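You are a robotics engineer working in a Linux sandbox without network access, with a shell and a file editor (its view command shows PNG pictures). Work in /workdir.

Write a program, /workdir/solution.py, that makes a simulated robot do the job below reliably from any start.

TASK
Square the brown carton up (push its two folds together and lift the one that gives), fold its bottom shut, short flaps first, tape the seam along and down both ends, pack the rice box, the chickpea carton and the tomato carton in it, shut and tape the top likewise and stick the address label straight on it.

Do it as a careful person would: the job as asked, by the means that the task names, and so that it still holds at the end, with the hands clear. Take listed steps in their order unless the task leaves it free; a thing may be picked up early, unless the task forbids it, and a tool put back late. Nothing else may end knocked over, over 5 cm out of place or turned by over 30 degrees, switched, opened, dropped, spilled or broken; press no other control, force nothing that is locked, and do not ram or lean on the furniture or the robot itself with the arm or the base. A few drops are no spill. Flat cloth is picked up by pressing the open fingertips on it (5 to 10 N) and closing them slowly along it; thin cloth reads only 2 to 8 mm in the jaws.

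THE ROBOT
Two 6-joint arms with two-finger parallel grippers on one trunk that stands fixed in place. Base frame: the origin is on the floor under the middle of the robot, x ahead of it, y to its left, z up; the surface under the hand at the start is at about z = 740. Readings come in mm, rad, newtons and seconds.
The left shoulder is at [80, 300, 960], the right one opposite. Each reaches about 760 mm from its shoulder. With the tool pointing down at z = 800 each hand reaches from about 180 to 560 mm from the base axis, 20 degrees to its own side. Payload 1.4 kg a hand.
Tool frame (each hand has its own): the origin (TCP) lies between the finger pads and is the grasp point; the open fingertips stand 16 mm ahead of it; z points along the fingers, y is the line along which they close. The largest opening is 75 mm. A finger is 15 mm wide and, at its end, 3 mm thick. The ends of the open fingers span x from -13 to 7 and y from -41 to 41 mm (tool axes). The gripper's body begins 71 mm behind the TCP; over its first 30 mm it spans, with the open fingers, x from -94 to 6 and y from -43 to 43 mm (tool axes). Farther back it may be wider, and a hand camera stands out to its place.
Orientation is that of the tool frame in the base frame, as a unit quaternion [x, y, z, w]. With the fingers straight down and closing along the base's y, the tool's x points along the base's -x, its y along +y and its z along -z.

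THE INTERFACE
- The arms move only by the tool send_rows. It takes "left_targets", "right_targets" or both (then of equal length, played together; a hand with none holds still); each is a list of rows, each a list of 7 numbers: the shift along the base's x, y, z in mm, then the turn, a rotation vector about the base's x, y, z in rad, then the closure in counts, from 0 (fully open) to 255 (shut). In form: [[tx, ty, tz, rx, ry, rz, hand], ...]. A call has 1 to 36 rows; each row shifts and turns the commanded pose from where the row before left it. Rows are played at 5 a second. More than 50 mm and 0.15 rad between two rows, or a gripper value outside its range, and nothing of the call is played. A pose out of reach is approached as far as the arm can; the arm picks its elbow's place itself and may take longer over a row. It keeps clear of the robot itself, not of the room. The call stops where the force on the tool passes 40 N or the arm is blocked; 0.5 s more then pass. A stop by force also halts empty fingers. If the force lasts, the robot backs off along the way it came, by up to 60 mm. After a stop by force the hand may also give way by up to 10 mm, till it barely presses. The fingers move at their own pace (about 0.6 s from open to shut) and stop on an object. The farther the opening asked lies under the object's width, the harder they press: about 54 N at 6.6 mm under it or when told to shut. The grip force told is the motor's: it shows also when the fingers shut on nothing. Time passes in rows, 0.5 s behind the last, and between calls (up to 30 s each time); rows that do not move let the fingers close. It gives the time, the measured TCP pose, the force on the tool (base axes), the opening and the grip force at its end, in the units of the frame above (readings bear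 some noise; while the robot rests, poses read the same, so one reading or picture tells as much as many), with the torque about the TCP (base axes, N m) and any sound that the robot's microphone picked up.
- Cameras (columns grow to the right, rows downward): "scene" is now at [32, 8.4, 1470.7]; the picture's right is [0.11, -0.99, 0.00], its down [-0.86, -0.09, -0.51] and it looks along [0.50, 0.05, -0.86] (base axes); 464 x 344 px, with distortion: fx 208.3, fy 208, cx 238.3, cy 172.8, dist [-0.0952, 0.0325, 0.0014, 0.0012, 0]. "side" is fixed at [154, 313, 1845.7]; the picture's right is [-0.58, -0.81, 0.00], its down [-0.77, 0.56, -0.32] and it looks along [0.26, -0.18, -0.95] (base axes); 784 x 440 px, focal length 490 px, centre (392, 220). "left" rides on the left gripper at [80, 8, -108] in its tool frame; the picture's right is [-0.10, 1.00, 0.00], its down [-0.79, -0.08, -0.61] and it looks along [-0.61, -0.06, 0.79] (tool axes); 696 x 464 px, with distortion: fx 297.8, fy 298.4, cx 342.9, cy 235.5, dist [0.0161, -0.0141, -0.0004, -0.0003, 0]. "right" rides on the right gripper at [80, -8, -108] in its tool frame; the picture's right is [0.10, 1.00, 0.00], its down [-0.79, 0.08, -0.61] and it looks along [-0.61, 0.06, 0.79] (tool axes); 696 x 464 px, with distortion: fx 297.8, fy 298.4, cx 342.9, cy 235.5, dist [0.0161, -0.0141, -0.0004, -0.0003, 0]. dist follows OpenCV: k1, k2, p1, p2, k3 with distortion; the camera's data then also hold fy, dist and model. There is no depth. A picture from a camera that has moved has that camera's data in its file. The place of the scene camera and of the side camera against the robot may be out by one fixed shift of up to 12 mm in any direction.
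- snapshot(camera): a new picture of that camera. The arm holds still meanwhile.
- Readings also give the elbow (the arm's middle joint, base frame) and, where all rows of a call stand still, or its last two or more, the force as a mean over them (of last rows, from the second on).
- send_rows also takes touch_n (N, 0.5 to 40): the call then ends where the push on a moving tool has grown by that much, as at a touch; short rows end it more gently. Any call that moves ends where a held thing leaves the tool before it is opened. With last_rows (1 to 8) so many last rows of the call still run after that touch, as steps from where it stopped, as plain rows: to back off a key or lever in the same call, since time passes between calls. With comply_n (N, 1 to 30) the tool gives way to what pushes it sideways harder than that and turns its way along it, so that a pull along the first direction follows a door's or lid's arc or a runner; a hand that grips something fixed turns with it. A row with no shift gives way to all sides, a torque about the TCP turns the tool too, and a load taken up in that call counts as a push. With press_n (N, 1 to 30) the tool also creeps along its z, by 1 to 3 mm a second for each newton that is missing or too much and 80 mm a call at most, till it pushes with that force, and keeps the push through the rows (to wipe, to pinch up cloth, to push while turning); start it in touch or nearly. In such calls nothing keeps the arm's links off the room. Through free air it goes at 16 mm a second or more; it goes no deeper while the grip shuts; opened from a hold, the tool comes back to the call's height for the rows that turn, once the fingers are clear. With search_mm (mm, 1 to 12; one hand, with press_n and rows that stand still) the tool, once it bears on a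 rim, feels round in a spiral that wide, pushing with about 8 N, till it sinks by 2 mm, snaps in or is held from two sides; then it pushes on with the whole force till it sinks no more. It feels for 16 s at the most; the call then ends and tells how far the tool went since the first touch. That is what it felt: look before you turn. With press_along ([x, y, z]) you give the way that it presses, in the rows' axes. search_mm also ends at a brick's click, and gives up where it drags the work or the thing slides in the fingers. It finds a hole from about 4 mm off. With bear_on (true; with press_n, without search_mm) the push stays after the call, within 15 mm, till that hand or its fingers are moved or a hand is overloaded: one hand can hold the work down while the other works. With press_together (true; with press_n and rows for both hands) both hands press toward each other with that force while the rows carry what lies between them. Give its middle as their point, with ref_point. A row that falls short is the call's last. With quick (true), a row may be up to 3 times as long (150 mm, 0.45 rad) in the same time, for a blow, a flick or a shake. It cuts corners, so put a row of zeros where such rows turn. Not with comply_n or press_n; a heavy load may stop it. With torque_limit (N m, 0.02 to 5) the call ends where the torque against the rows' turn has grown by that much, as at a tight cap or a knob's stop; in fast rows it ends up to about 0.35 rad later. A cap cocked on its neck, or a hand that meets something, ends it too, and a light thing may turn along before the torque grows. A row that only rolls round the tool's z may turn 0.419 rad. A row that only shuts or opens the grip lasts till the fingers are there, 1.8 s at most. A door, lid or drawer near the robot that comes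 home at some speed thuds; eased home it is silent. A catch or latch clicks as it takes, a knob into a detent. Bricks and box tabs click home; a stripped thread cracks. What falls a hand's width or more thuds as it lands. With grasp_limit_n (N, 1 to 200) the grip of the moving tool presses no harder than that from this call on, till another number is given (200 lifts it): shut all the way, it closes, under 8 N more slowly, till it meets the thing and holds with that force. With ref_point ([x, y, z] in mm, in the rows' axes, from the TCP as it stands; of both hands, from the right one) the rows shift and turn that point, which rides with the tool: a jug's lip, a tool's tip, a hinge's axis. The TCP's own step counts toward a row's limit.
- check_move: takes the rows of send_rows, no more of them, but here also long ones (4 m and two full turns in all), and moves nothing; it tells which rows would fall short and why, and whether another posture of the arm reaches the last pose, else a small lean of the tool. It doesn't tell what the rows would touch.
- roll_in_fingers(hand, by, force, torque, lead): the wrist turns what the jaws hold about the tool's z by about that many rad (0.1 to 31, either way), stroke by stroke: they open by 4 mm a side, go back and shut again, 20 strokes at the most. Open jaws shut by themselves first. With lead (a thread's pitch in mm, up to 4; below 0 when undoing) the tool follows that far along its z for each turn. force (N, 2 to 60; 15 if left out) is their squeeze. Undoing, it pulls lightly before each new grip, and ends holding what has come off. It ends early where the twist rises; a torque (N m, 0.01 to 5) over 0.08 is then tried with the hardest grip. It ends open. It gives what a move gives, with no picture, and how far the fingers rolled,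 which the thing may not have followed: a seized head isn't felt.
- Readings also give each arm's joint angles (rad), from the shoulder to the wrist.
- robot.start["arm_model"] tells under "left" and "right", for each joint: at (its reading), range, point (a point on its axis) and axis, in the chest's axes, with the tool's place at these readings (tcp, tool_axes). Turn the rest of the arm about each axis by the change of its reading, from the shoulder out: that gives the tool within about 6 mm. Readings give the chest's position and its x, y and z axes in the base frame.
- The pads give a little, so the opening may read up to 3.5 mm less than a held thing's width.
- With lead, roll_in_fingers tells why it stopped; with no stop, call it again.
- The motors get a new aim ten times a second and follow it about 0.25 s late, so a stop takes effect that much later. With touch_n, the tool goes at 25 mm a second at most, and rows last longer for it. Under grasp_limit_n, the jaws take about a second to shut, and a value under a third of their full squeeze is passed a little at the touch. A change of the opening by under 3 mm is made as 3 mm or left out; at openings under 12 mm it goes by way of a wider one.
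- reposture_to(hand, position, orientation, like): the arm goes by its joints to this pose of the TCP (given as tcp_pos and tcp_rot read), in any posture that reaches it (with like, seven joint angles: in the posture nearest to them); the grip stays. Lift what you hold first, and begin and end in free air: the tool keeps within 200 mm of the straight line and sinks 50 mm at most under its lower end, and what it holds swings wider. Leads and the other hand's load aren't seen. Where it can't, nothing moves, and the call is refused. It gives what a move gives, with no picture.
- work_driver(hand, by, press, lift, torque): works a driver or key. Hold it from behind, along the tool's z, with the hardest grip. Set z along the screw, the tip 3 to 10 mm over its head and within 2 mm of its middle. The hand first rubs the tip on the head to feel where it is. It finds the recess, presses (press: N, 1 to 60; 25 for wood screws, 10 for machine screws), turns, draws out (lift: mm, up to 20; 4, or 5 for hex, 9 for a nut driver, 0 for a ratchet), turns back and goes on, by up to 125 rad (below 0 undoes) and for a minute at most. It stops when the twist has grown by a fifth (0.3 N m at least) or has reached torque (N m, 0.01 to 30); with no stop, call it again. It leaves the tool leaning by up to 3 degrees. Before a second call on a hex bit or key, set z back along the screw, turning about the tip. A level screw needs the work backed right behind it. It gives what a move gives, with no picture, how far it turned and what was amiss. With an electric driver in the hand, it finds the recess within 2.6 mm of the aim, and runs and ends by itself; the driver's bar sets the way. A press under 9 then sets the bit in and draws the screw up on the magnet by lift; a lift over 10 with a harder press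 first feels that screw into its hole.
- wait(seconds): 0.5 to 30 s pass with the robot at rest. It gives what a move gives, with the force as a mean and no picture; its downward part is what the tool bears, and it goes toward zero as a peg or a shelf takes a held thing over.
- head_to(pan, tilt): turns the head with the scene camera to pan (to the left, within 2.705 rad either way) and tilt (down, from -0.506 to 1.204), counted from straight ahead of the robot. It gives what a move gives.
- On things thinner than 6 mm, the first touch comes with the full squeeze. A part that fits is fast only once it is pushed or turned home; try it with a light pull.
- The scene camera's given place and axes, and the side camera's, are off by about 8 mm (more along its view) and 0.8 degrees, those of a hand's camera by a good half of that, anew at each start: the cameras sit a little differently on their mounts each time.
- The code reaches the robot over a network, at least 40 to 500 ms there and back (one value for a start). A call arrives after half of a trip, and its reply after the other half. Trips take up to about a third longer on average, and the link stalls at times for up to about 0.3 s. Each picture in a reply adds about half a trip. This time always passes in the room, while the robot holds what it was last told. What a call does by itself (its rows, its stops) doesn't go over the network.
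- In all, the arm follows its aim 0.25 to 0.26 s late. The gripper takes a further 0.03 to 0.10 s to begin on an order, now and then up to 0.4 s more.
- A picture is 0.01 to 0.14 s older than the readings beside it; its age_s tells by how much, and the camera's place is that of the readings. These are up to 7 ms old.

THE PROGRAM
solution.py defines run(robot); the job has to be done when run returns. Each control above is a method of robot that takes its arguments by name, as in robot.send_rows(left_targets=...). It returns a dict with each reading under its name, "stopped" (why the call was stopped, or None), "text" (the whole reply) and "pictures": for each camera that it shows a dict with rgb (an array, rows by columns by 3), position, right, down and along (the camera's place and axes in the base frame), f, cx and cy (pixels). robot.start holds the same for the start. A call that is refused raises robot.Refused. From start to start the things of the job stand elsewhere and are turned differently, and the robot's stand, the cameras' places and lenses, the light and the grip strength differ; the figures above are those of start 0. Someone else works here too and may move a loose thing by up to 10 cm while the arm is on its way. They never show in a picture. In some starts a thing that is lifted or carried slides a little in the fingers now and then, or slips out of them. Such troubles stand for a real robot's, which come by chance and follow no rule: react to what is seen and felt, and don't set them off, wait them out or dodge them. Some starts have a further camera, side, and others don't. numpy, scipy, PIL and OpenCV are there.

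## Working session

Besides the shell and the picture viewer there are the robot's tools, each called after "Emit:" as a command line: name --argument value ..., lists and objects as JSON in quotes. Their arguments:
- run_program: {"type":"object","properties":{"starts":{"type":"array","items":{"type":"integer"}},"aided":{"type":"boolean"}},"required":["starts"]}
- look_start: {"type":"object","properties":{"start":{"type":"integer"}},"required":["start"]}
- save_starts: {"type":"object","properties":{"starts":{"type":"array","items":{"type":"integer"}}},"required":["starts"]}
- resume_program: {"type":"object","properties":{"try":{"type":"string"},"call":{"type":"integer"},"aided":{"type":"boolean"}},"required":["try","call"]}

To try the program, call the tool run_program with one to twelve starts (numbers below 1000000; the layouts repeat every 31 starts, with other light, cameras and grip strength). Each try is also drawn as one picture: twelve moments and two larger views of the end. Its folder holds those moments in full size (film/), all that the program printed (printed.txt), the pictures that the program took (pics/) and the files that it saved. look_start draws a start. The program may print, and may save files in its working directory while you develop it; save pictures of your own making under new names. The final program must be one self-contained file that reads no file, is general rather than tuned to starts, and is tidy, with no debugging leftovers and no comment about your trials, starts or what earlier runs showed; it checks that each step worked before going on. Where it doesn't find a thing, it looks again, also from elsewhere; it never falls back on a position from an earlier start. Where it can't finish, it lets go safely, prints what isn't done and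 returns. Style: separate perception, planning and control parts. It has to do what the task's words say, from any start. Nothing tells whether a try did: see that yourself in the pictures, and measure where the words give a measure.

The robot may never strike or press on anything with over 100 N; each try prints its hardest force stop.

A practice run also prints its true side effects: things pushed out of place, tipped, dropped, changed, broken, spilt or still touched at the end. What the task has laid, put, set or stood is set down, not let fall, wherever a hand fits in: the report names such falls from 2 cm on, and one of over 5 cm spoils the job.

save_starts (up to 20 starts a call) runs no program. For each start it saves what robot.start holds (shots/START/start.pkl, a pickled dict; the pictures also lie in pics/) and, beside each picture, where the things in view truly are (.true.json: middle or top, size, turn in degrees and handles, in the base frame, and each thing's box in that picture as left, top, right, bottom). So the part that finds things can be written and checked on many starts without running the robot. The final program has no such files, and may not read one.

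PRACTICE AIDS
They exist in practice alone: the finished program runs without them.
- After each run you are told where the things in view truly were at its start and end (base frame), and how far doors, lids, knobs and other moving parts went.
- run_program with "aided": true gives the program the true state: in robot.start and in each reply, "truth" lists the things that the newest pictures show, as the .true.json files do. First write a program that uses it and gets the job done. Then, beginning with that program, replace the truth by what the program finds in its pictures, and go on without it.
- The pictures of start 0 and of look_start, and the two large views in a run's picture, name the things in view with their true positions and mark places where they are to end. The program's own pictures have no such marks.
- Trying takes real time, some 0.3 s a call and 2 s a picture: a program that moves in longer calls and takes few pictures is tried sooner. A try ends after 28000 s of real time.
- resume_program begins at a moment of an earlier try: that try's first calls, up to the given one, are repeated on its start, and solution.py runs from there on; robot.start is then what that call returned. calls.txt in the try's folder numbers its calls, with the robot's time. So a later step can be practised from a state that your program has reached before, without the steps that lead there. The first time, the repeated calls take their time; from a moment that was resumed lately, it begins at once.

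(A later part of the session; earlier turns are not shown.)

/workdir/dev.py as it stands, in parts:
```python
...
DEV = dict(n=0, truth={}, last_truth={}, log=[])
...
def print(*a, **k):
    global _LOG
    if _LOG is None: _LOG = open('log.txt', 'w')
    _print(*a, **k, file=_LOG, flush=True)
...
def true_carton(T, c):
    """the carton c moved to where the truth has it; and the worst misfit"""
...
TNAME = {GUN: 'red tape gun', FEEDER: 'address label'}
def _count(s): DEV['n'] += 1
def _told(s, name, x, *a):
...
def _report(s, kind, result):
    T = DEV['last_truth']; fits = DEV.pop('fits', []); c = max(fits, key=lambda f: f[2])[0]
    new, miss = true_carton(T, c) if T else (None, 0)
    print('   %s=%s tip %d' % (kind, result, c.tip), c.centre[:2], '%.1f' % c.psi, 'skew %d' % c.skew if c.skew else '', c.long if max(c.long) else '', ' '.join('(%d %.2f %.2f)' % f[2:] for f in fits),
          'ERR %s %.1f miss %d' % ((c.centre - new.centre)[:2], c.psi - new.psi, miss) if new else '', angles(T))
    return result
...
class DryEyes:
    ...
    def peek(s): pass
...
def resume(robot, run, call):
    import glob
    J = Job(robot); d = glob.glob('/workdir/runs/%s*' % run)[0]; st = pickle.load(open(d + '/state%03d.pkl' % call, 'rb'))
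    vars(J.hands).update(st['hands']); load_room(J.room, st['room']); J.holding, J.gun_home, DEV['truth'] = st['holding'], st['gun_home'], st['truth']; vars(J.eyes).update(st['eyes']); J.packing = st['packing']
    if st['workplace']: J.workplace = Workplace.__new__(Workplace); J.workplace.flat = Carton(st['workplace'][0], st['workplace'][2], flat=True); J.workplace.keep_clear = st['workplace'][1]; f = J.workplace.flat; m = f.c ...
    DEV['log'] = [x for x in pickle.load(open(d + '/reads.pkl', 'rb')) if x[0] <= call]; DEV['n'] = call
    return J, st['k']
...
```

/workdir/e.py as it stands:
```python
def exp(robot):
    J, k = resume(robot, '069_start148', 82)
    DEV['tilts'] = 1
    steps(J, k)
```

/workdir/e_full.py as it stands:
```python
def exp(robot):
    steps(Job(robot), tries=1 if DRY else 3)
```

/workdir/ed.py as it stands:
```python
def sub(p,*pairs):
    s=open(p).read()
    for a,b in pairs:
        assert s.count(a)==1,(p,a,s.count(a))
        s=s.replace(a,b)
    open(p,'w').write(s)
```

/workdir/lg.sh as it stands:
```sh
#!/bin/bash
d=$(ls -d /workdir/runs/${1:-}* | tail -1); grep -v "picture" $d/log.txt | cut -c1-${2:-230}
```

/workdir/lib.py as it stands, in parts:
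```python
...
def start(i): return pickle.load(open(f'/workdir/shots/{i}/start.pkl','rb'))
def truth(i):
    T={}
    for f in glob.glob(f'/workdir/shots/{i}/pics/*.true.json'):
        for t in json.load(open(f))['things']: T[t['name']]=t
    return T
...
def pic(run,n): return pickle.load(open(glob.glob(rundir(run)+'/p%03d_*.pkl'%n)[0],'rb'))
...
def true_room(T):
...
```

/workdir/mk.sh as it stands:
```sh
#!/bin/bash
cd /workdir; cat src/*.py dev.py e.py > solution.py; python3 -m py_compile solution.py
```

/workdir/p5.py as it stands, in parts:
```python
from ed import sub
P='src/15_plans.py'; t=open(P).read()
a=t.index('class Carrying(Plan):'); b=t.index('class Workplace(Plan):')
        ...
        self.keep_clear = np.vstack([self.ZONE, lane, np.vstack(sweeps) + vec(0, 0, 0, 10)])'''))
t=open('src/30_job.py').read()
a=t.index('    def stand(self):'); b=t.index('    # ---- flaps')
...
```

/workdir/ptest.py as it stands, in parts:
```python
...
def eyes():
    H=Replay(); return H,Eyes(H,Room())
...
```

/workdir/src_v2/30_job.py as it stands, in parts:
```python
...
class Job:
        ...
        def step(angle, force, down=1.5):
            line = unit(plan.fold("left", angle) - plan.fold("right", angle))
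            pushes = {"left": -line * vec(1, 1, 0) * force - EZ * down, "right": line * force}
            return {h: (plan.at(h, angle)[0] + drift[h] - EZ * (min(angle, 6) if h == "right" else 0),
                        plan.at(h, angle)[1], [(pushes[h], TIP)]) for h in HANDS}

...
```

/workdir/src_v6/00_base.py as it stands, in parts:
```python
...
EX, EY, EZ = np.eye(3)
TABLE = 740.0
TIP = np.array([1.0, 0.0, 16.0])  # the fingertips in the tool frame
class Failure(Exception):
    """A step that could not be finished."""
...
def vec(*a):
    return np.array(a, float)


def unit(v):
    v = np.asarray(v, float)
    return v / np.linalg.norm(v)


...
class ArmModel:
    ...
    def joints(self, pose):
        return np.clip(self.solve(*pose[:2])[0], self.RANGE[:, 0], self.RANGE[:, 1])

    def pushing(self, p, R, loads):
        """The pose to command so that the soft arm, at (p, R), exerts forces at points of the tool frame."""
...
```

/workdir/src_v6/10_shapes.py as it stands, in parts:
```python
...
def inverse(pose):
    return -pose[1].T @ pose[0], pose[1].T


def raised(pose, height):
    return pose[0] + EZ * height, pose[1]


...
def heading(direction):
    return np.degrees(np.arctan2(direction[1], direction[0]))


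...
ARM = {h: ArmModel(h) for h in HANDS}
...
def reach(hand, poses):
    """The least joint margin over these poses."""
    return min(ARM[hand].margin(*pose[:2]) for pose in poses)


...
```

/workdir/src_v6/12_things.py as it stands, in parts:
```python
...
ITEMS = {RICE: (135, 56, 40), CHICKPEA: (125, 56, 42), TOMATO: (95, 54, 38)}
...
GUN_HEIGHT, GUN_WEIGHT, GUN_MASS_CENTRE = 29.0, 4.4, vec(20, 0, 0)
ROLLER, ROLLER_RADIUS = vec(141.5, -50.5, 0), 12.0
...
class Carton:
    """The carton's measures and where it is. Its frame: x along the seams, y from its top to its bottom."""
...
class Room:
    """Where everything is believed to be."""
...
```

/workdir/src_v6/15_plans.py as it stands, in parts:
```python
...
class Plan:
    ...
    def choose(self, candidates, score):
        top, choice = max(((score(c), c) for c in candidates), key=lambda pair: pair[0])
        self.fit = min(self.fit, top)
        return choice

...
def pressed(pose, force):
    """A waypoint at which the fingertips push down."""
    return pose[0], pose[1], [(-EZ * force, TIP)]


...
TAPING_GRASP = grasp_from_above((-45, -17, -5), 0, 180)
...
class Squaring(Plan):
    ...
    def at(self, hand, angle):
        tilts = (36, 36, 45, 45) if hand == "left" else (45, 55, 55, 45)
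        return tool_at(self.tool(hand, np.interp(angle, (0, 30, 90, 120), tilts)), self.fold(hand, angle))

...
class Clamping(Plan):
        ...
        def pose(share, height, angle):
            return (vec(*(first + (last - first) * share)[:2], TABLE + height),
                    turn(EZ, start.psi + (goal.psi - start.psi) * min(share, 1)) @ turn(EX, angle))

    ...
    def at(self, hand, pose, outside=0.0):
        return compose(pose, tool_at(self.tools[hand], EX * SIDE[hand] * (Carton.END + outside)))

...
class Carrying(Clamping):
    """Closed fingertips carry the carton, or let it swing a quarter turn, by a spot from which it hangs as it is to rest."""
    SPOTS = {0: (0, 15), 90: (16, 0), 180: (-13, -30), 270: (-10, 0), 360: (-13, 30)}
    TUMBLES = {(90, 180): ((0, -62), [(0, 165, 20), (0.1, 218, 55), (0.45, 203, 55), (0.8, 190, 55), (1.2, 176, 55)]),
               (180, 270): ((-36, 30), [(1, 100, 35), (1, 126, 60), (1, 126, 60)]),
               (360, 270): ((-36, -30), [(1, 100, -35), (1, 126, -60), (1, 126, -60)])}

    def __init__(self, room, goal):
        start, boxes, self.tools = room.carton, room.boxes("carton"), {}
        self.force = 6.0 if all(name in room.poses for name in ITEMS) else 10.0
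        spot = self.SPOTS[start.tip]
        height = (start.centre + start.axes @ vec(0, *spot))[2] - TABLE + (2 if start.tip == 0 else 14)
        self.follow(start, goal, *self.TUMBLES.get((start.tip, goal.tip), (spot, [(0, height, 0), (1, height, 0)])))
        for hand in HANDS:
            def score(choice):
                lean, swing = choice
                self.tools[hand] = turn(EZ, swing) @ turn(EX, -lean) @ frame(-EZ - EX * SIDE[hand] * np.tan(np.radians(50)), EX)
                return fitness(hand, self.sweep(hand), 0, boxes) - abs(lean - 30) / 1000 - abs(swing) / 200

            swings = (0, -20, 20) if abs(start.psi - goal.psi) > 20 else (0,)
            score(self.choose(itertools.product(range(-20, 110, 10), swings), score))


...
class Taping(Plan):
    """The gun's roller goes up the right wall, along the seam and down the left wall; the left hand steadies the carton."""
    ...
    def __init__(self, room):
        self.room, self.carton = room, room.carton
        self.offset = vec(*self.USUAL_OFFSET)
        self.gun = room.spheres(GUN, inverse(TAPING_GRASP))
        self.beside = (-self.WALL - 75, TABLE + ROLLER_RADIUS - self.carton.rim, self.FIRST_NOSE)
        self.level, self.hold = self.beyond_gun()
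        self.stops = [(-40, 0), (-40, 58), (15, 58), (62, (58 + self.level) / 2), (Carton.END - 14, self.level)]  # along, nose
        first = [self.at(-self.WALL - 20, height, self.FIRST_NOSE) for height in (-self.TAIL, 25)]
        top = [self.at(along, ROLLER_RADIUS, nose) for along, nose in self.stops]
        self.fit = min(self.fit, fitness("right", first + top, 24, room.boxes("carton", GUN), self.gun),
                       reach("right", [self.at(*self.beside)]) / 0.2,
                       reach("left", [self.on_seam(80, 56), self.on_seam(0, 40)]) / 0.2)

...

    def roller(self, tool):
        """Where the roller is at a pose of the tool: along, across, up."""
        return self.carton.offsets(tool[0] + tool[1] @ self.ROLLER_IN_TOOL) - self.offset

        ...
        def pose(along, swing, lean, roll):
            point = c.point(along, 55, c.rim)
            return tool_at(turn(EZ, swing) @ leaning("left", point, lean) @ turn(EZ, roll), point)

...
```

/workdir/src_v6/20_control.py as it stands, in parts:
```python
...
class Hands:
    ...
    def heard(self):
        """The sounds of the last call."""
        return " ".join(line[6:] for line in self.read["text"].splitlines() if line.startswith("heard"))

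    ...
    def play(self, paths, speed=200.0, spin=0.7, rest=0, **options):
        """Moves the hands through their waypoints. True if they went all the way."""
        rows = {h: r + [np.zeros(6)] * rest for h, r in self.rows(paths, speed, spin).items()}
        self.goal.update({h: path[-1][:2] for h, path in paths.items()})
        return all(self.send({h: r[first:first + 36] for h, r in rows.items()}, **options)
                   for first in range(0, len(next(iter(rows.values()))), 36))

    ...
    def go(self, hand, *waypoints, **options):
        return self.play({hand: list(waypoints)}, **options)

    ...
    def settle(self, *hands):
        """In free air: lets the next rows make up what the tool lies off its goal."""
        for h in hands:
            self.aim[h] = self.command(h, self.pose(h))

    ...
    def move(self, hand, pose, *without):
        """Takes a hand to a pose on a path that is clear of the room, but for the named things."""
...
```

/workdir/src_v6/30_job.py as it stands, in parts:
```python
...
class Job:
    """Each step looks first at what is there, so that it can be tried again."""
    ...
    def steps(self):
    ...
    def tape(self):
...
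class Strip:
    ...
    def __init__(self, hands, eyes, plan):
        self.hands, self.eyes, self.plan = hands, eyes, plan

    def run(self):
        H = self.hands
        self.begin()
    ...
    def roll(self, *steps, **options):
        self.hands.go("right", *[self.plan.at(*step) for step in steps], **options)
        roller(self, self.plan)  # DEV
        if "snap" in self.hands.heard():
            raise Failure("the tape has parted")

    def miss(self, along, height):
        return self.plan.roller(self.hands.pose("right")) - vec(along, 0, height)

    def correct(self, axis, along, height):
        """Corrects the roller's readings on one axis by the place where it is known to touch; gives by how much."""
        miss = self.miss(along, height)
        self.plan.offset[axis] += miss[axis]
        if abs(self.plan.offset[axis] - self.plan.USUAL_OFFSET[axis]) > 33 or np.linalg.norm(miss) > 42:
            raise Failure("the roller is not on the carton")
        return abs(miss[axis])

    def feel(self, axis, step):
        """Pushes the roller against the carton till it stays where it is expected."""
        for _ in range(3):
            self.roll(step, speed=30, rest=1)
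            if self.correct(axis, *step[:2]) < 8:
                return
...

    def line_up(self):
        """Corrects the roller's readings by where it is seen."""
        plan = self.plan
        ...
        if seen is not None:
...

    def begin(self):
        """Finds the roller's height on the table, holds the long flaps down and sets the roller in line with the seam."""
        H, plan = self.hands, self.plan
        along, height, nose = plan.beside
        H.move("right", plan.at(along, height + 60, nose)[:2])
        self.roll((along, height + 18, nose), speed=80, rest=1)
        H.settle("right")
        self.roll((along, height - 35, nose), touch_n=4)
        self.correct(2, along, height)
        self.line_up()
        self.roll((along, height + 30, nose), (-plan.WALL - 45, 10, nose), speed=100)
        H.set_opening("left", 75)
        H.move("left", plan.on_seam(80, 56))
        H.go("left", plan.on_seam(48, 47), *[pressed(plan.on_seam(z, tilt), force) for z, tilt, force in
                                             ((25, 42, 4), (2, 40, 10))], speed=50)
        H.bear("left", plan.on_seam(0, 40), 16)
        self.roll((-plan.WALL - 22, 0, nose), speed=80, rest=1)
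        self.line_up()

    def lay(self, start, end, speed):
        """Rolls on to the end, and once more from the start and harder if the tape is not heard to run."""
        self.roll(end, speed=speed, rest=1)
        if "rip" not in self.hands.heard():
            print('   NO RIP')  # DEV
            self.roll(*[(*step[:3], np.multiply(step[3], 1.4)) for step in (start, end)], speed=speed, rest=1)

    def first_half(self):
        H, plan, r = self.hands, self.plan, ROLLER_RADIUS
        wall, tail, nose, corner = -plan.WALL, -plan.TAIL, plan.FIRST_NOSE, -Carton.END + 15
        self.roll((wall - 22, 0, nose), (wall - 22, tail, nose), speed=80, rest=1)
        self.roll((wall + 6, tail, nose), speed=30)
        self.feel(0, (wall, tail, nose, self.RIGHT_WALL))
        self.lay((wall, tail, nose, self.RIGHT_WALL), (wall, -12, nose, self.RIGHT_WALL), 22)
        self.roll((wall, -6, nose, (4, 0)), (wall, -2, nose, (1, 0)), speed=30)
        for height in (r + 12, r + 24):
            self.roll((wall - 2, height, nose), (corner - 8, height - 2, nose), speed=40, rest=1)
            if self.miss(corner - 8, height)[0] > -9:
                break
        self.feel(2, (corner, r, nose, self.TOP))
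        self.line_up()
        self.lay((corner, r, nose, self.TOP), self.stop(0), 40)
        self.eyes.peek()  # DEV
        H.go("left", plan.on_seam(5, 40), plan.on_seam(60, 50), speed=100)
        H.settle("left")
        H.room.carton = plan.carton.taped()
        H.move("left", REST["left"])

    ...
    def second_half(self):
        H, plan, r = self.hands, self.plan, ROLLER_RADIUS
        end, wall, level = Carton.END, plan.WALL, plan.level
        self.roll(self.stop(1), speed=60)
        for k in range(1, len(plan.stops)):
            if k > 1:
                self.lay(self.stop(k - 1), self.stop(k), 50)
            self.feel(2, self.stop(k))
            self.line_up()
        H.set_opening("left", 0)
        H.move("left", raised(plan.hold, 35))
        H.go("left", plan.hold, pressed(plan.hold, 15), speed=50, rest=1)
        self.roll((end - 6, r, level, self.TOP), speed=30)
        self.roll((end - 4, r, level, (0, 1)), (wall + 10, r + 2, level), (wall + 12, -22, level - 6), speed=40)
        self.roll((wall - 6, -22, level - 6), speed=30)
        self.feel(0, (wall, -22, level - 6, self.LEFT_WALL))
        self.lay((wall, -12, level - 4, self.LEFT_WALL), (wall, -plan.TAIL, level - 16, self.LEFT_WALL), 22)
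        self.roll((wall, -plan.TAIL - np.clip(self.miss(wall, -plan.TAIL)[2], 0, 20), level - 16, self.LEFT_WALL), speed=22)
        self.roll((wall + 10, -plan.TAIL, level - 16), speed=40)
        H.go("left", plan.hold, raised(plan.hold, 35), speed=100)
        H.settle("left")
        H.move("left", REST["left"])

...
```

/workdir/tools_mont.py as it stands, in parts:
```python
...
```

View /workdir/v/a.png

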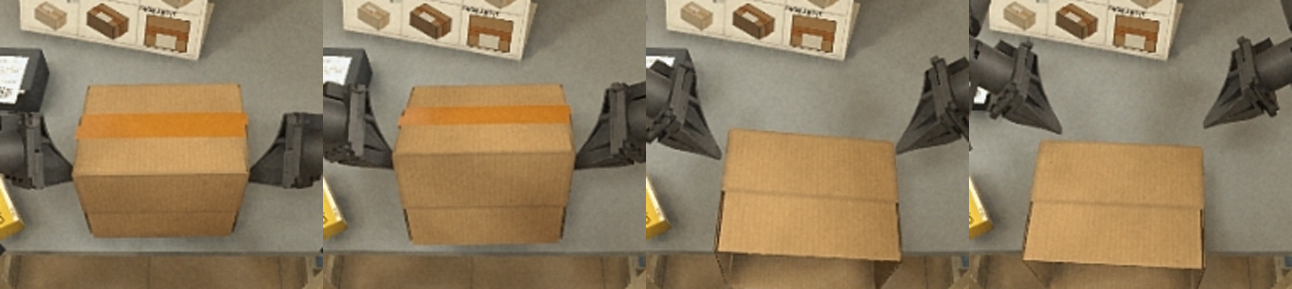

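```bash
cd /workdir
python3 - <<'E'
from ed import sub
sub('src/30_job.py',
('''        self.hands, self.eyes, self.plan = hands, eyes, plan

    def run''','''        self.hands, self.eyes, self.plan = hands, eyes, plan
        self.begun = False

    def run'''),
('''        if "snap" in self.hands.heard():
            raise Failure("the tape has parted")
''','''        if self.begun and "snap" in self.hands.heard():
            raise Failure("the tape has parted")

    def steady(self, step):
        """Brings the free roller to a place, against the pull of the tape."""
        self.roll(step, speed=40, rest=1)
        self.hands.settle("right")
        self.roll(step, speed=40, rest=1)
'''),
('''        along, height, nose = plan.beside
        H.move("right", plan.at(along, height + 60, nose)[:2])
        self.roll((along, height + 18, nose), speed=80, rest=1)
        H.settle("right")
        self.roll((along, height - 35, nose), touch_n=4)
        self.correct(2, along, height)
        self.line_up()
        self.roll((along, height + 30, nose), (-plan.WALL - 45, 10, nose), speed=100)
''','''        along, height, nose = plan.beside
        H.move("right", plan.at(along, height + 60, nose)[:2])
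        self.roll((along, height + 18, nose), speed=80, rest=1)
        H.settle("right")
        self.roll((along, height - 30, nose), touch_n=4)
        self.correct(2, along, height)
        self.line_up()
        nose = plan.FIRST_NOSE
        self.roll((along, height + 30, plan.beside[2]), (-plan.WALL - 45, 10, nose), speed=100, rest=1)
        H.settle("right")
'''),
('''        """Rolls on to the end, and once more from the start and harder if the tape is not heard to run."""
        self.roll(end, speed=speed, rest=1)
        if "rip" not in self.hands.heard():
            print('   NO RIP')  # DEV
            self.roll(*[(*step[:3], np.multiply(step[3], 1.4)) for step in (start, end)], speed=speed, rest=1)
''','''        """Rolls on to the end. If the tape is not heard to run, the roller is set on anew at the start, and harder."""
        back = unit(vec(*start[3])) * (-10, 10)
        for harder in (1.0, 1.3):
            if harder > 1:
                print('   NO RIP')  # DEV
                self.roll(*[(*np.add(step[:2], back), step[2]) for step in (end, start)], start[:3], speed=40)
                self.roll((*start[:3], np.multiply(start[3], harder)), speed=30, rest=1)
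            self.roll((*end[:3], np.multiply(end[3], harder)), speed=speed, rest=1)
            if "rip" in self.hands.heard().rpartition("snap")[2]:
                self.begun = True
                return
        raise Failure("the tape does not run")
'''),
('''plan.FIRST_NOSE, -Carton.END + 15''','''plan.FIRST_NOSE, -Carton.END + 16'''),
('''        for height in (r + 12, r + 24):
            self.roll((wall - 2, height, nose), (corner - 8, height - 2, nose), speed=40, rest=1)
            if self.miss(corner - 8, height)[0] > -9:
                break
        self.feel(2, (corner, r, nose, self.TOP))
''','''        for height in (r + 12, r + 24):
            self.roll((wall - 2, height, nose), (corner + 5, height - 2, nose), speed=40, rest=1)
            if self.miss(corner, height)[0] > -9:
                break
        self.roll((corner + 5, r - 4, nose), speed=30, rest=1)
        self.feel(2, (corner, r, nose, self.TOP))
'''),
('''        H.go("left", plan.hold, pressed(plan.hold, 15), speed=50, rest=1)
        self.roll((end - 6, r, level, self.TOP), speed=30)
        self.roll((end - 4, r, level, (0, 1)), (wall + 10, r + 2, level), (wall + 12, -22, level - 6), speed=40)
        self.roll((wall - 6, -22, level - 6), speed=30)
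        self.feel(0, (wall, -22, level - 6, self.LEFT_WALL))
        self.lay((wall, -12, level - 4, self.LEFT_WALL), (wall, -plan.TAIL, level - 16, self.LEFT_WALL), 22)
        self.roll((wall, -plan.TAIL - np.clip(self.miss(wall, -plan.TAIL)[2], 0, 20), level - 16, self.LEFT_WALL), speed=22)
        self.roll((wall + 10, -plan.TAIL, level - 16), speed=40)
        H.go("left", plan.hold, raised(plan.hold, 35), speed=100)
''','''        H.go("left", plan.hold, pressed(plan.hold, 18), speed=50, rest=1)
        self.roll((end - 6, r, level, self.TOP), speed=30)
        self.roll((end - 4, r, level, (0, 1)), (wall + 10, r + 2, level), speed=40)
        top, bottom = (wall, -22, level - 6, self.LEFT_WALL), (wall, -plan.TAIL, level - 16, self.LEFT_WALL)
        self.steady((wall + 12, *top[1:3]))
        H.play({"left": [plan.hold + ([(plan.carton.left * 4 - EZ * 18, TIP)],)], "right": [plan.at(wall - 3, *top[1:3])]}, speed=30)
        self.feel(0, top)
        self.eyes.peek()  # DEV
        self.lay(top, bottom, 22)
        self.roll((wall, -plan.TAIL - np.clip(self.miss(wall, -plan.TAIL)[2], 0, 20), *bottom[2:]), speed=22)
        self.eyes.peek()  # DEV
        H.play({"left": [pressed(plan.hold, 18)], "right": [plan.at(wall + 10, *bottom[1:3])]}, speed=40)
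        H.go("left", plan.hold, raised(plan.hold, 35), speed=100)
'''))
sub('src/15_plans.py',
('''        self.beside = (-self.WALL - 75, TABLE + ROLLER_RADIUS - self.carton.rim, self.FIRST_NOSE)
''','''        self.beside = self.choose(
            [(-self.WALL - gap, TABLE + ROLLER_RADIUS - self.carton.rim, nose) for gap in (75, 55) for nose in (self.FIRST_NOSE, -5, -30)],
            lambda c: min(0.8, reach("right", [self.at(c[0], c[1] - 35, c[2])]) / 0.1))
'''),
('''                       reach("right", [self.at(*self.beside)]) / 0.2,
''',''),
('''(90, 180): ((0, -62), [(0, 165, 20), (0.1, 218, 55), (0.45, 203, 55), (0.8, 190, 55), (1.2, 176, 55)])''',
 '''(90, 180): ((0, -60), [(0.1, 165, 20), (0.35, 200, 45), (0.45, 217, 55), (0.8, 192, 55), (1.2, 176, 55)])'''),
('''        self.force = 6.0 if all(name in room.poses for name in ITEMS) else 10.0
''','''        self.force = 7.5 if all(name in room.poses for name in ITEMS) else 10.0
'''))
sub('dev.py',("c = max(fits, key=lambda f: f[2])[0]","c = fits[result][0] if kind == 'C' and result is not None else max(fits, key=lambda f: f[2])[0]"))
E
python3 - <<'E'
from lib import *
room=load=None
p=pic('073_start148',426); st=p['room']; room=Room(); vars(room).update(st); c=dict(st['carton']); room.carton=Carton(c.pop('centre'),**c)
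T=Taping(room); print(T.fit,T.beside,T.choice)
for gap in (75,55,95):
  for nose in (-30,-18,-5,10):
    a=(-T.WALL-gap,TABLE+12-room.carton.rim-35,nose); w=T.at(*a)
    cmd=ARM['right'].pushing(*w[:2],[(EZ*GUN_WEIGHT,inverse(TAPING_GRASP)[0]+inverse(TAPING_GRASP)[1]@GUN_MASS_CENTRE)])
    print(gap,nose,round(reach('right',[w]),2),round(reach('right',[cmd]),2),np.round(ARM['right'].joints(w[:2]),2).tolist())
E
sed -n 1,133p src/00_base.py | grep -n -A75 "class Arm"
```

```text
-0.02826208360280802 (-210.5, np.float64(-92.5), -5) (88, -40, -20, 39, 90)
75 -30 -0.05 -0.11 [-0.59, 0.73, 2.43, -1.54, 2.25, 0.52]
75 -18 -0.02 -0.09 [-0.48, 0.58, 2.55, -1.54, 2.14, 0.31]
75 -5 -0.0 -0.08 [-0.33, 0.46, 2.65, -1.54, 1.99, 0.09]
75 10 -0.02 -0.09 [-0.12, 0.4, 2.73, -1.54, 1.78, -0.17]
55 -30 -0.09 -0.15 [-0.54, 0.72, 2.48, -1.54, 2.2, 0.52]
55 -18 -0.05 -0.12 [-0.43, 0.57, 2.59, -1.54, 2.08, 0.31]
55 -5 -0.02 -0.1 [-0.27, 0.45, 2.68, -1.54, 1.92, 0.09]
55 10 -0.02 -0.1 [-0.04, 0.39, 2.74, -1.54, 1.7, -0.17]
95 -30 -0.01 -0.07 [-0.64, 0.75, 2.37, -1.54, 2.29, 0.52]
95 -18 0.01 -0.05 [-0.54, 0.6, 2.5, -1.53, 2.19, 0.31]
95 -5 0.02 -0.05 [-0.4, 0.47, 2.61, -1.52, 2.05, 0.09]
95 10 -0.0 -0.08 [-0.19, 0.4, 2.71, -1.54, 1.85, -0.17]
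64:class ArmModel:
65-    """Closed-form kinematics of one arm, elbow up."""
66-    RANGE = np.array([[-2.583, 2.583], [-1.536, 2.059], [0.035, 3.054],
67-                      [-1.536, 1.536], [0.035, 3.107], [-2.059, 2.059]])
68-    UPPER, FORE, BEND = 264.0, float(np.hypot(245.0, 60.0)), float(np.arctan2(60.0, 245.0))
69-    SPRING = np.array([330.0, 330.0, 330.0, 13.5, 13.3, 9.5])  # N m per rad
70-
71-    def __init__(self, hand):
72-        self.base = vec(60.0, 300.0 * SIDE[hand], 960.0)
73-
74-    def solve(self, p, R):
75-        """Joint angles, and the least distance to a joint's end (rad; below 0: out of reach)."""
76-        x, z = R[:, 0], R[:, 2]
77-        wrist = p - 166.3 * z - 44.0 * x
78-        d = wrist - self.base
79-        q1 = np.arctan2(d[1], d[0])
80-        r, t = vec(np.cos(q1), np.sin(q1), 0), vec(-np.sin(q1), np.cos(q1), 0)
81-        pitch = np.arctan2(z @ r, z[2]) % (2 * np.pi)
82-        a = np.sin(pitch) * r + np.cos(pitch) * EZ
83-        q5 = np.pi / 2 + np.arcsin(np.clip(z @ t, -1, 1))
84-        x0 = np.cos(pitch) * r - np.sin(pitch) * EZ
85-        q6 = np.arctan2(-x0 @ R[:, 1], x0 @ x)
86-        j4 = wrist - 74.0 * a
87-        shoulder = self.base + 20.0 * r
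88-        e = j4 - shoulder
89-        dist = np.linalg.norm(e)
90-        c = (dist ** 2 - self.UPPER ** 2 - self.FORE ** 2) / (2 * self.UPPER * self.FORE)
91-        bend = np.arccos(np.clip(c, -1, 1))
92-        q2 = np.arctan2(e @ r, e[2]) - np.arctan2(self.FORE * np.sin(bend), self.UPPER + self.FORE * np.cos(bend))
93-        q3 = bend + self.BEND
94-        q = vec(q1, q2, q3, pitch - q2 - q3, q5, q6)
95-        margin = min(np.min(q - self.RANGE[:, 0]), np.min(self.RANGE[:, 1] - q),
96-                     (self.UPPER + self.FORE - 3 - dist) / 100.0)
97-        return q, margin
98-
99-    def margin(self, p, R):
100-        return self.solve(p, R)[1]
101-
102-    def links(self, q):
103-        """Tool position and orientation, elbow, fourth joint and wrist at joint angles (any leading shape)."""
104-        q = np.moveaxis(np.asarray(q, float), -1, 0)[..., None]
105-        r, t = np.cos(q[0]) * EX + np.sin(q[0]) * EY, np.cos(q[0]) * EY - np.sin(q[0]) * EX
106-        along = lambda angle: np.sin(angle) * r + np.cos(angle) * EZ
107-        elbow = self.base + 20 * r + self.UPPER * along(q[1])
108-        j4 = elbow + self.FORE * along(q[1] + q[2] - self.BEND)
109-        a, b = along(q[1] + q[2] + q[3]), along(q[1] + q[2] + q[3] + np.pi / 2)
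110-        wrist = j4 + 74 * a
111-        z, c = np.sin(q[4]) * a - np.cos(q[4]) * t, np.cos(q[4]) * a + np.sin(q[4]) * t
112-        x, y = np.cos(q[5]) * b + np.sin(q[5]) * c, np.cos(q[5]) * c - np.sin(q[5]) * b
113-        return wrist + 166.3 * z + 44 * x, np.stack([x, y, z], -1), elbow, j4, wrist
114-
115-    def place(self, q):
116-        """The tool pose at these joint angles."""
117-        return self.links(q)[:2]
118-
119-    def joints(self, pose):
120-        return np.clip(self.solve(*pose[:2])[0], self.RANGE[:, 0], self.RANGE[:, 1])
121-
122-    def pushing(self, p, R, loads):
123-        """The pose to command so that the soft arm, at (p, R), exerts forces at points of the tool frame."""
124-        if not loads:
125-            return p, R
126-        q = self.solve(p, R)[0]
127-        ps, Rs = self.place(q + np.vstack([np.zeros(6), np.eye(6) * 1e-5]))
128-        torque = np.zeros(6)
129-        for force, local in loads:
130-            points = ps + Rs @ np.asarray(local, float)
131-            torque += (points[1:] - points[0]) @ force / 1e-2
132-        p1, R1 = self.place(q + torque / self.SPRING)
133-        return p + p1 - ps[0], R1 @ Rs[0].T @ R
```

```bash
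cd /workdir && python3 - <<'E'
from ed import sub
sub('src/15_plans.py',
('''        self.beside = self.choose(
            [(-self.WALL - gap, TABLE + ROLLER_RADIUS - self.carton.rim, nose) for gap in (75, 55) for nose in (self.FIRST_NOSE, -5, -30)],
            lambda c: min(0.8, reach("right", [self.at(c[0], c[1] - 35, c[2])]) / 0.1))
''','''        self.ahead = self.choose((0, 30, 60, 90), lambda c: min(1, reach("right", [self.beside(-35, c)]) / 0.15) - c / 1000)
'''),
('''    def roller(self, tool):''','''    def beside(self, height, ahead=None):
        """The waypoint with the roller at a height over the table, to the right of the carton."""
        p, R, _ = self.at(-self.WALL - 75, TABLE + ROLLER_RADIUS + height - self.carton.rim, self.FIRST_NOSE)
        return p + self.carton.ahead * (self.ahead if ahead is None else ahead), R

    def roller(self, tool):'''))
sub('src/30_job.py',
('''        along, height, nose = plan.beside
        H.move("right", plan.at(along, height + 60, nose)[:2])
        self.roll((along, height + 18, nose), speed=80, rest=1)
        H.settle("right")
        self.roll((along, height - 30, nose), touch_n=4)
        self.correct(2, along, height)
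        self.line_up()
        nose = plan.FIRST_NOSE
        self.roll((along, height + 30, plan.beside[2]), (-plan.WALL - 45, 10, nose), speed=100, rest=1)
        H.settle("right")
''','''        H.move("right", plan.beside(60))
        H.go("right", plan.beside(18), speed=80, rest=1)
        H.settle("right")
        H.go("right", plan.beside(-35), touch_n=4)
        plan.offset[2] += plan.roller(H.pose("right"))[2] - plan.roller(plan.beside(0))[2]
        roller(self, self.plan)  # DEV
        self.line_up()
        H.go("right", plan.beside(30), plan.at(-plan.WALL - 45, 10, plan.FIRST_NOSE), speed=100, rest=1)
        H.settle("right")
'''),
('''        self.roll((-plan.WALL - 22, 0, nose), speed=80, rest=1)
        self.line_up()''','''        self.roll((-plan.WALL - 22, 0, plan.FIRST_NOSE), speed=80, rest=1)
        self.line_up()'''))
E
python3 - <<'E'
from lib import *
p=pic('073_start148',426); st=p['room']; room=Room(); vars(room).update(st); c=dict(st['carton']); room.carton=Carton(c.pop('centre'),**c)
T=Taping(room); print(T.fit,T.ahead,[round(reach('right',[T.beside(-35,a)]),2) for a in (0,30,60,90)], round(reach('right',[T.at(-T.WALL-20,-60,-18)]),2))
E
cp e_full.py e.py; ./mk.sh; cat dryall.sh; ./dryall.sh 2>&1 | cut -c1-220
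```

```text
0.8692926576757056 90 [np.float64(-0.02), np.float64(0.05), np.float64(0.12), np.float64(0.2)] 0.27
#!/bin/bash
cd /workdir
one(){ OMP_NUM_THREADS=1 OPENBLAS_NUM_THREADS=1 python3 dry.py $1 > /tmp/dryout_$1.txt 2>&1; }
export -f one
echo ${@:-$(seq 0 30)} | tr ' ' '\n' | xargs -P2 -I{} bash -c 'one {}'
for i in ${@:-$(seq 0 30)}; do python3 - $i <<'P'
import sys,re
t=open('/tmp/dryout_%s.txt'%sys.argv[1]).read()
low=[f'{a}{b}' for a,b in re.findall(r'plan (\w+) (-?[\d.]+)',t) if float(b)<0.4]
last=re.findall(r'step (\d+)',t)
print(sys.argv[1],'step',last[-1:] ,re.findall(r'edge (\d+)',t),re.findall(r'workplace (\[.*?\])',t),'moves',t.count('Moving'),low,re.findall(r'!!! (\w+\(.*\))\n',t)[:1] or (t[-200:] if '!!!' in t or 'Error' in t else ''),[l[:70] for l in t.split('\n') if re.match(r'\d+ \{',l) and not re.match(r"\d+ \{'(left|right) table': \(-[0-9],",l) and 'REACH\': ((0.0' not in l and '((-0.01), 1,' not in l and '((-0.02), 1,' not in l])
P
done
0 step ['16'] ['235'] ['[380. -25.  90.]'] moves 4 []  []
1 step ['16'] ['228'] ['[380. -25.  90.]'] moves 3 []  []
2 step ['16'] ['284'] ['[472. -25.  90.]'] moves 3 []  []
3 step ['16'] ['332'] ['[472. -25.  90.]'] moves 5 []  []
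4 step ['16'] ['288'] ['[420. -25.  90.]'] moves 4 []  []
5 step ['16'] ['276'] ['[472. -25.  90.]'] moves 3 ['Packing0.38']  []
6 step ['16'] ['320'] ['[472. -25.  90.]'] moves 4 []  []
7 step ['16'] ['280'] ['[420. -25.  90.]'] moves 4 []  []
8 step ['16'] ['324'] ['[472. -25.  90.]'] moves 5 []  []
9 step ['16'] ['300'] ['[472. -25.  90.]'] moves 3 []  []
10 step ['16'] ['228'] ['[380. -25.  90.]'] moves 5 []  []
11 step ['16'] ['268'] ['[472. -25.  90.]'] moves 3 []  []
12 step ['16'] ['296'] ['[440. -25.  90.]'] moves 4 []  []
13 step ['1'] ['378'] ['[472. -25.  90.]'] moves 2 [] ["Failure('no free place for the tomato carton')"] []
14 step ['16'] ['276'] ['[380. -25.  90.]'] moves 4 []  []
15 step ['16'] ['284'] ['[472. -25.  90.]'] moves 4 []  []
16 step ['16'] ['228'] ['[420. -25.  90.]'] moves 3 []  []
17 step ['16'] ['270'] ['[472. -25.  90.]'] moves 4 []  []
18 step ['16'] ['288'] ['[382.2   0.1  95. ]'] moves 4 ['Moving0.39', 'Carrying0.11', 'Carrying0.11']  ["223 {'left feeder': (2, 1)}", "224 {'left feeder': (2, 5)}", "299 {'left feeder': (2, 15)}", "301 {'left feeder': (
19 step ['16'] ['272'] ['[420. -25.  90.]'] moves 4 []  []
20 step ['16'] ['268'] ['[472. -25.  90.]'] moves 3 []  []
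21 step ['16'] ['268'] ['[472. -25.  90.]'] moves 4 ['Moving0.06']  []
22 step ['16'] ['336'] ['[472. -25.  90.]'] moves 6 ['Moving0.33']  []
23 step ['16'] ['304'] ['[472. -25.  90.]'] moves 4 []  []
24 step ['16'] ['270'] ['[472. -25.  90.]'] moves 4 []  []
25 step ['16'] ['240'] ['[382.2   0.1  95. ]'] moves 4 ['Bending0.18']  []
26 step ['16'] ['232'] ['[400. -25.  90.]'] moves 3 []  []
27 step ['16'] ['276'] ['[420. -25.  90.]'] moves 5 []  []
28 step ['16'] ['328'] ['[472. -25.  90.]'] moves 4 []  []
29 step ['16'] ['328'] ['[472. -25.  90.]'] moves 4 []  []
30 step ['16'] ['284'] ['[472. -25.  90.]'] moves 4 []  []
```

```bash
cd /workdir && cat > e.py <<'E'
def exp(robot):
    if robot.start['clock'] > 5:
        J, k = resume(robot, '073_start148', 411)
        steps(J, k)
    else:
        steps(Job(robot))
E
./mk.sh
```

```text
(no output)
```

Emit:
resume_program --try "073_start148" --call 411 --aided true

```text
start 148: the program ran to its end; ended at 783 s after 7 calls; force stops 0; side effects: none; picture: runs/074_start148/film.png
truly, at the start (base frame, mm): brown carton middle [442.0, 89.0, 742.0], turned -84.0 degrees; rice box middle [411.0, 440.0, 760.0], turned -60.0 degrees; brown carton inside top [397.0, 84.0, 828.0], turned -84.0 degrees; chickpea carton middle [384.0, 294.0, 761.0], turned 23.0 degrees; tomato carton middle [401.0, -453.0, 759.0], turned 43.0 degrees; address label middle [606.0, 314.0, 815.0], turned -94.0 degrees; brown carton back bottom flap middle [367.0, -90.0, 752.0], turned to 0.0 degrees (shut 90.0, open 0.0); brown carton left bottom flap middle [348.0, 114.0, 749.0], turned to 0.0 degrees (shut 90.0, open 0.0); brown carton left wall middle [438.0, 124.0, 749.0], turned to 2.0 degrees (shut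 90.0, open 0.0); brown carton front bottom flap middle [348.0, 79.0, 742.0], turned to 0.0 degrees (shut 90.0, open 0.0); brown carton back wall middle [461.0, -80.0, 752.0], turned to 178.0 degrees (shut 90.0, open 0.0); brown carton left top flap middle [527.0, 134.0, 749.0], turned to 0.0 degrees (shut 90.0, open 0.0); brown carton front top flap middle [535.0, 100.0, 742.0], turned to 0.0 degrees (shut 90.0, open 0.0); brown carton back top flap middle [554.0, -69.0, 752.0], turned to 0.0 degrees (shut 90.0, open 0.0); label feeder middle [632.0, 312.0, 777.0], turned -94.0 degrees; red tape gun middle [542.0, -264.0, 769.0], turned -5.0 degrees
truly, at the end (base frame, mm): brown carton middle [526.0, -101.0, 876.0], turned -106.0 degrees; rice box middle [411.0, 440.0, 760.0], turned -60.0 degrees; brown carton inside top [610.0, -125.0, 921.0], turned -106.0 degrees; chickpea carton middle [362.0, 302.0, 761.0], turned 30.0 degrees; tomato carton middle [385.0, -505.0, 759.0], turned 41.0 degrees; address label middle [606.0, 314.0, 815.0], turned -94.0 degrees; red tape gun middle [490.0, -698.0, 767.0], turned 128.0 degrees
truly, parts that move: brown carton back bottom flap turns from 90 (shut) to 0 (open) degrees: 0 at the start, -1.5 to 90.4 on the way, 53 at the end; brown carton left bottom flap turns from 90 (shut) to 0 (open) degrees: 0 at the start, 0 to 172 on the way, 92.3 at the end; brown carton left wall turns from 90 (shut) to 0 (open) degrees: 2 at the start, 2 to 92.1 on the way, 88.6 at the end; brown carton front bottom flap turns from 90 (shut) to 0 (open) degrees: 0 at the start, -1.8 to 90.4 on the way, 53.3 at the end; brown carton back wall turns from 90 (shut) to 0 (open) degrees: 178 at the start, 87.9 to 178 on the way, 92.3 at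 the end; brown carton left top flap turns from 90 (shut) to 0 (open) degrees: 0 at the start, 0 to 0 on the way, 0 at the end; brown carton front top flap turns from 90 (shut) to 0 (open) degrees: 0 at the start, -13.8 to 3.3 on the way, -3.7 at the end; brown carton back top flap turns from 90 (shut) to 0 (open) degrees: 0 at the start, -2.3 to 1.7 on the way, 1.3 at the end
```

```bash
cd /workdir; ./lg.sh 074 | sed -E 's/ e\[0. 0. 0.\] r\[0 0 0\]//g; s/ o(0.0|21.8)//g; s/ (bbf|fbf|lbf|rbf|bw|lw|rw)=-?[0-9]+//g' | awk '/plan Taping/{f=1} f' | cut -c1-150 | head -130
```

```text
(no output)
```

```bash
cd /workdir; cp e_full.py e.py; ./mk.sh; cat > /tmp/t.py <<'E'
from lib import *
src=open('dev.py').read(); exec(src[src.index('LOCAL = '):src.index('def _count')])
T=truth(13); room=true_room(T); room.carton=true_carton(T,Carton((0,0),90,flat=True))[0]; room.edge=378
print({n:(p[0][:2],round(heading(p[1][:,0]))) for n,p in room.poses.items()}, room.carton.centre, room.carton.psi)
E
python3 /tmp/t.py; grep -v -E "^ *[0-9]+ t" /tmp/dryout_13.txt | head -30 | cut -c1-150
```

```text
{'rice box': (array([477., 326.]), -51), 'chickpea carton': (array([527., 207.]), 175), 'tomato carton': (array([ 520., -559.]), 117), 'tape gun': (array([ 584., -359.]), -11), 'label feeder': (array([734., 218.]), -55)} [516.8  26.6 747. ] 89.52637334124994
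=== MARK 0 step 0 find the things t 0
   edge 378.0
=== MARK 2 step 1 make room t 5
    plan Workplace 0.46
   workplace [472. -25.  90.]
    plan Moving 0.52
   rests -14.888977794665834
    plan Moving 1.0
   rests -11.963876783531646
!!! Failure('no free place for the tomato carton')
!!! er).place)
  File "solution.py", line 1811, in pick
    plan, tool = self.reach_for(name, planner)
  File "solution.py", line 1795, in reach_for
    plan = planner().checked()
  File "solution.py", line 1857, in <lambda>
    self.relocate(name, lambda: parking(room, name, working_grasps(room, name), keep_clear, for_now=True))
  File "solution.py", line 1055, in parking
    raise Failure("no free place for the " + name)
sol.Failure: no free place for the tomato carton
calls 24 t 43.800000000000004
```

Emit:
run_program --starts '[157,160]' --aided true

```text
start 157: the program ran to its end; ended at 931 s after 453 calls; force stops 0; side effects: kit gun is still touched; picture: runs/075_start157/film.png
truly, at the start (base frame, mm): brown carton middle [475.0, 154.0, 742.0], turned -92.0 degrees; rice box middle [379.0, 538.0, 760.0], turned -77.0 degrees; brown carton inside top [431.0, 155.0, 828.0], turned -92.0 degrees; chickpea carton middle [364.0, 338.0, 761.0], turned -162.0 degrees; tomato carton middle [433.0, -401.0, 759.0], turned -43.0 degrees; address label middle [528.0, 469.0, 815.0], turned -87.0 degrees; brown carton back bottom flap middle [374.0, -12.0, 752.0], turned to 0.0 degrees (shut 90.0, open 0.0); brown carton back wall middle [468.0, -16.0, 752.0], turned to 178.0 degrees (shut 90.0, open 0.0); brown carton front bottom flap middle [381.0, 158.0, 742.0], turned to 0.0 degrees (shut 90.0, open 0.0); brown carton left bottom flap middle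 [387.0, 192.0, 749.0], turned to 0.0 degrees (shut 90.0, open 0.0); red tape gun middle [466.0, -206.0, 769.0], turned 2.0 degrees; brown carton left wall middle [477.0, 189.0, 749.0], turned to 2.0 degrees (shut 90.0, open 0.0); brown carton back top flap middle [562.0, -20.0, 752.0], turned to 0.0 degrees (shut 90.0, open 0.0); brown carton front top flap middle [569.0, 150.0, 742.0], turned to 0.0 degrees (shut 90.0, open 0.0); brown carton left top flap middle [567.0, 185.0, 749.0], turned to 0.0 degrees (shut 90.0, open 0.0); label feeder middle [554.0, 471.0, 777.0], turned -87.0 degrees
truly, at the end (base frame, mm): brown carton middle [548.0, -127.0, 792.0], turned -86.0 degrees; rice box middle [505.0, -155.0, 767.0], turned 94.0 degrees; brown carton inside top [462.0, -133.0, 748.0], turned -86.0 degrees; chickpea carton middle [425.0, -162.0, 768.0], turned 96.0 degrees; tomato carton middle [472.0, -176.0, 807.0], turned 94.0 degrees; address label middle [528.0, 469.0, 815.0], turned -87.0 degrees; brown carton front top flap middle [505.0, -130.0, 843.0], turned to 90.3 degrees (shut 90.0, open 0.0); red tape gun middle [424.0, 111.0, 942.0], turned -96.0 degrees; brown carton left top flap middle [458.0, -58.0, 834.0], turned to 96.7 degrees (shut 90.0, open 0.0); brown carton back top flap middle [419.0, -143.0, 843.0], turned to 90.1 degrees (shut 90.0, open 0.0); brown carton right top flap middle [466.0, -215.0, 839.0], turned to 90.0 degrees (shut 90.0, open 0.0); brown carton left wall middle [453.0, -15.0, 792.0], turned to 87.8 degrees (shut 90.0, open 0.0); brown carton front bottom flap middle [505.0, -130.0, 742.0], turned to 90.0 degrees (shut 90.0, open 0.0); brown carton left bottom flap middle [458.0, -58.0, 745.0], turned to 89.7 degrees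 (shut 90.0, open 0.0); brown carton back wall middle [376.0, -146.0, 792.0], turned to 92.2 degrees (shut 90.0, open 0.0); brown carton back bottom flap middle [419.0, -143.0, 742.0], turned to 90.0 degrees (shut 90.0, open 0.0)
truly, parts that move: brown carton back bottom flap turns from 90 (shut) to 0 (open) degrees: 0 at the start, -1.4 to 90.5 on the way, 90 at the end; brown carton back wall turns from 90 (shut) to 0 (open) degrees: 178 at the start, 45 to 178 on the way, 92.2 at the end; brown carton front bottom flap turns from 90 (shut) to 0 (open) degrees: 0 at the start, 0 to 90.4 on the way, 90 at the end; brown carton left bottom flap turns from 90 (shut) to 0 (open) degrees: 0 at the start, 0 to 172 on the way, 89.7 at the end; brown carton left wall turns from 90 (shut) to 0 (open) degrees: 2 at the start, 2 to 135 on the way, 87.8 at the end; brown carton back top flap turns from 90 (shut) to 0 (open) degrees: 0 at the start, 0 to 90.3 on the way, 90.1 at the end; brown carton front top flap turns from 90 (shut) to 0 (open) degrees: 0 at the start, -4.1 to 90.3 on the way, 90.3 at the end; brown carton left top flap turns from 90 (shut) to 0 (open) degrees: 0 at the start, -77.5 to 172 on the way, 96.7 at the end

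start 160: the program ran to its end; ended at 284 s after 143 calls; force stops 0; side effects: none; picture: runs/075_start160/film.png
truly, at the start (base frame, mm): brown carton middle [442.0, -9.0, 742.0], turned -84.0 degrees; rice box middle [426.0, 395.0, 760.0], turned -98.0 degrees; brown carton inside top [397.0, -14.0, 828.0], turned -84.0 degrees; chickpea carton middle [429.0, 188.0, 761.0], turned -163.0 degrees; tomato carton middle [405.0, -550.0, 759.0], turned 141.0 degrees; address label middle [659.0, 227.0, 815.0], turned -99.0 degrees; brown carton back bottom flap middle [367.0, -188.0, 752.0], turned to 0.0 degrees (shut 90.0, open 0.0); brown carton front bottom flap middle [348.0, -19.0, 742.0], turned to 0.0 degrees (shut 90.0, open 0.0); brown carton left bottom flap middle [348.0, 16.0, 749.0], turned to 0.0 degrees (shut 90.0, open 0.0); brown carton back wall middle [460.0, -178.0, 752.0], turned to 178.0 degrees (shut 90.0, open 0.0); brown carton left wall middle [438.0, 26.0, 749.0], turned to 2.0 degrees (shut 90.0, open 0.0); brown carton back top flap middle [553.0, -167.0, 752.0], turned to 0.0 degrees (shut 90.0, open 0.0); brown carton front top flap middle [535.0, 2.0, 742.0], turned to 0.0 degrees (shut 90.0, open 0.0); brown carton left top flap middle [527.0, 36.0, 749.0], turned to 0.0 degrees (shut 90.0, open 0.0); red tape gun middle [504.0, -390.0, 769.0], turned 12.0 degrees
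truly, at the end (base frame, mm): brown carton middle [431.0, -97.0, 876.0], turned -90.0 degrees; rice box middle [426.0, 395.0, 760.0], turned -98.0 degrees; brown carton inside top [518.0, -97.0, 921.0], turned -90.0 degrees; chickpea carton middle [317.0, 295.0, 761.0], turned -91.0 degrees; tomato carton middle [405.0, -550.0, 759.0], turned 141.0 degrees; address label middle [659.0, 227.0, 815.0], turned -99.0 degrees; red tape gun middle [317.0, -702.0, 769.0], turned 18.0 degrees
truly, parts that move: brown carton back bottom flap turns from 90 (shut) to 0 (open) degrees: 0 at the start, -1.4 to 77 on the way, 38.4 at the end; brown carton front bottom flap turns from 90 (shut) to 0 (open) degrees: 0 at the start, 0 to 90.4 on the way, 50 at the end; brown carton left bottom flap turns from 90 (shut) to 0 (open) degrees: 0 at the start, 0 to 172 on the way, 93.7 at the end; brown carton back wall turns from 90 (shut) to 0 (open) degrees: 178 at the start, 45 to 178 on the way, 92.3 at the end; brown carton left wall turns from 90 (shut) to 0 (open) degrees: 2 at the start, 2 to 135 on the way, 87.7 at the end; brown carton back top flap turns from 90 (shut) to 0 (open) degrees: 0 at the start, -1.5 to 7.7 on the way, 1 at the end; brown carton front top flap turns from 90 (shut) to 0 (open) degrees: 0 at the start, -5.2 to 0.6 on the way, 0.3 at the end; brown carton left top flap turns from 90 (shut) to 0 (open) degrees: 0 at the start, 0 to 4.1 on the way, 1.2 at the end
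```

```bash
cd /workdir; ls runs | tail -2; for r in $(ls runs | tail -2); do echo $r; grep -E "MARK|!!!|NO RIP|SLIP|taped|label|share" runs/$r/log.txt | sed -E 's/=== MARK //; s/ +/ /g' | cut -c1-70 | tr '\n' '|'; echo; done
```

```text
075_start157
075_start160
075_start157
0 step 0 find the things t 0|6 step 1 make room t 9|34 step 2 square the carton t 62|68 step 3 stand it bottom up t 133|82 step 4 fold the short bottom flaps t 160|96 step 5 fold the long bottom flaps t 196|152 step 6 tape the bottom t 322| taped 1.0|234 step 7 turn the carton over t 496|273 step 8 spread the short top flaps t 562|281 step 9 pack the rice box t 584| share rice box 0.074|300 step 10 pack the chickpea carton t 621| share chickpea carton 0.115|319 step 11 pack the tomato carton t 657| share tomato carton 0.219|338 step 12 shut the top t 690|382 step 13 tape the top t 787|!!! Failure('the tape has parted')|!!! 2598, in exp|
075_start160
0 step 0 find the things t 0|6 step 1 make room t 6|34 step 2 square the carton t 58|68 step 3 stand it bottom up t 123|82 step 4 fold the short bottom flaps t 149|96 step 5 fold the long bottom flaps t 182|!!! Failure('no way found for folding')|!!! Failure('no way found for folding')|!!! Failure('no way found for folding')|!!! un|
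```

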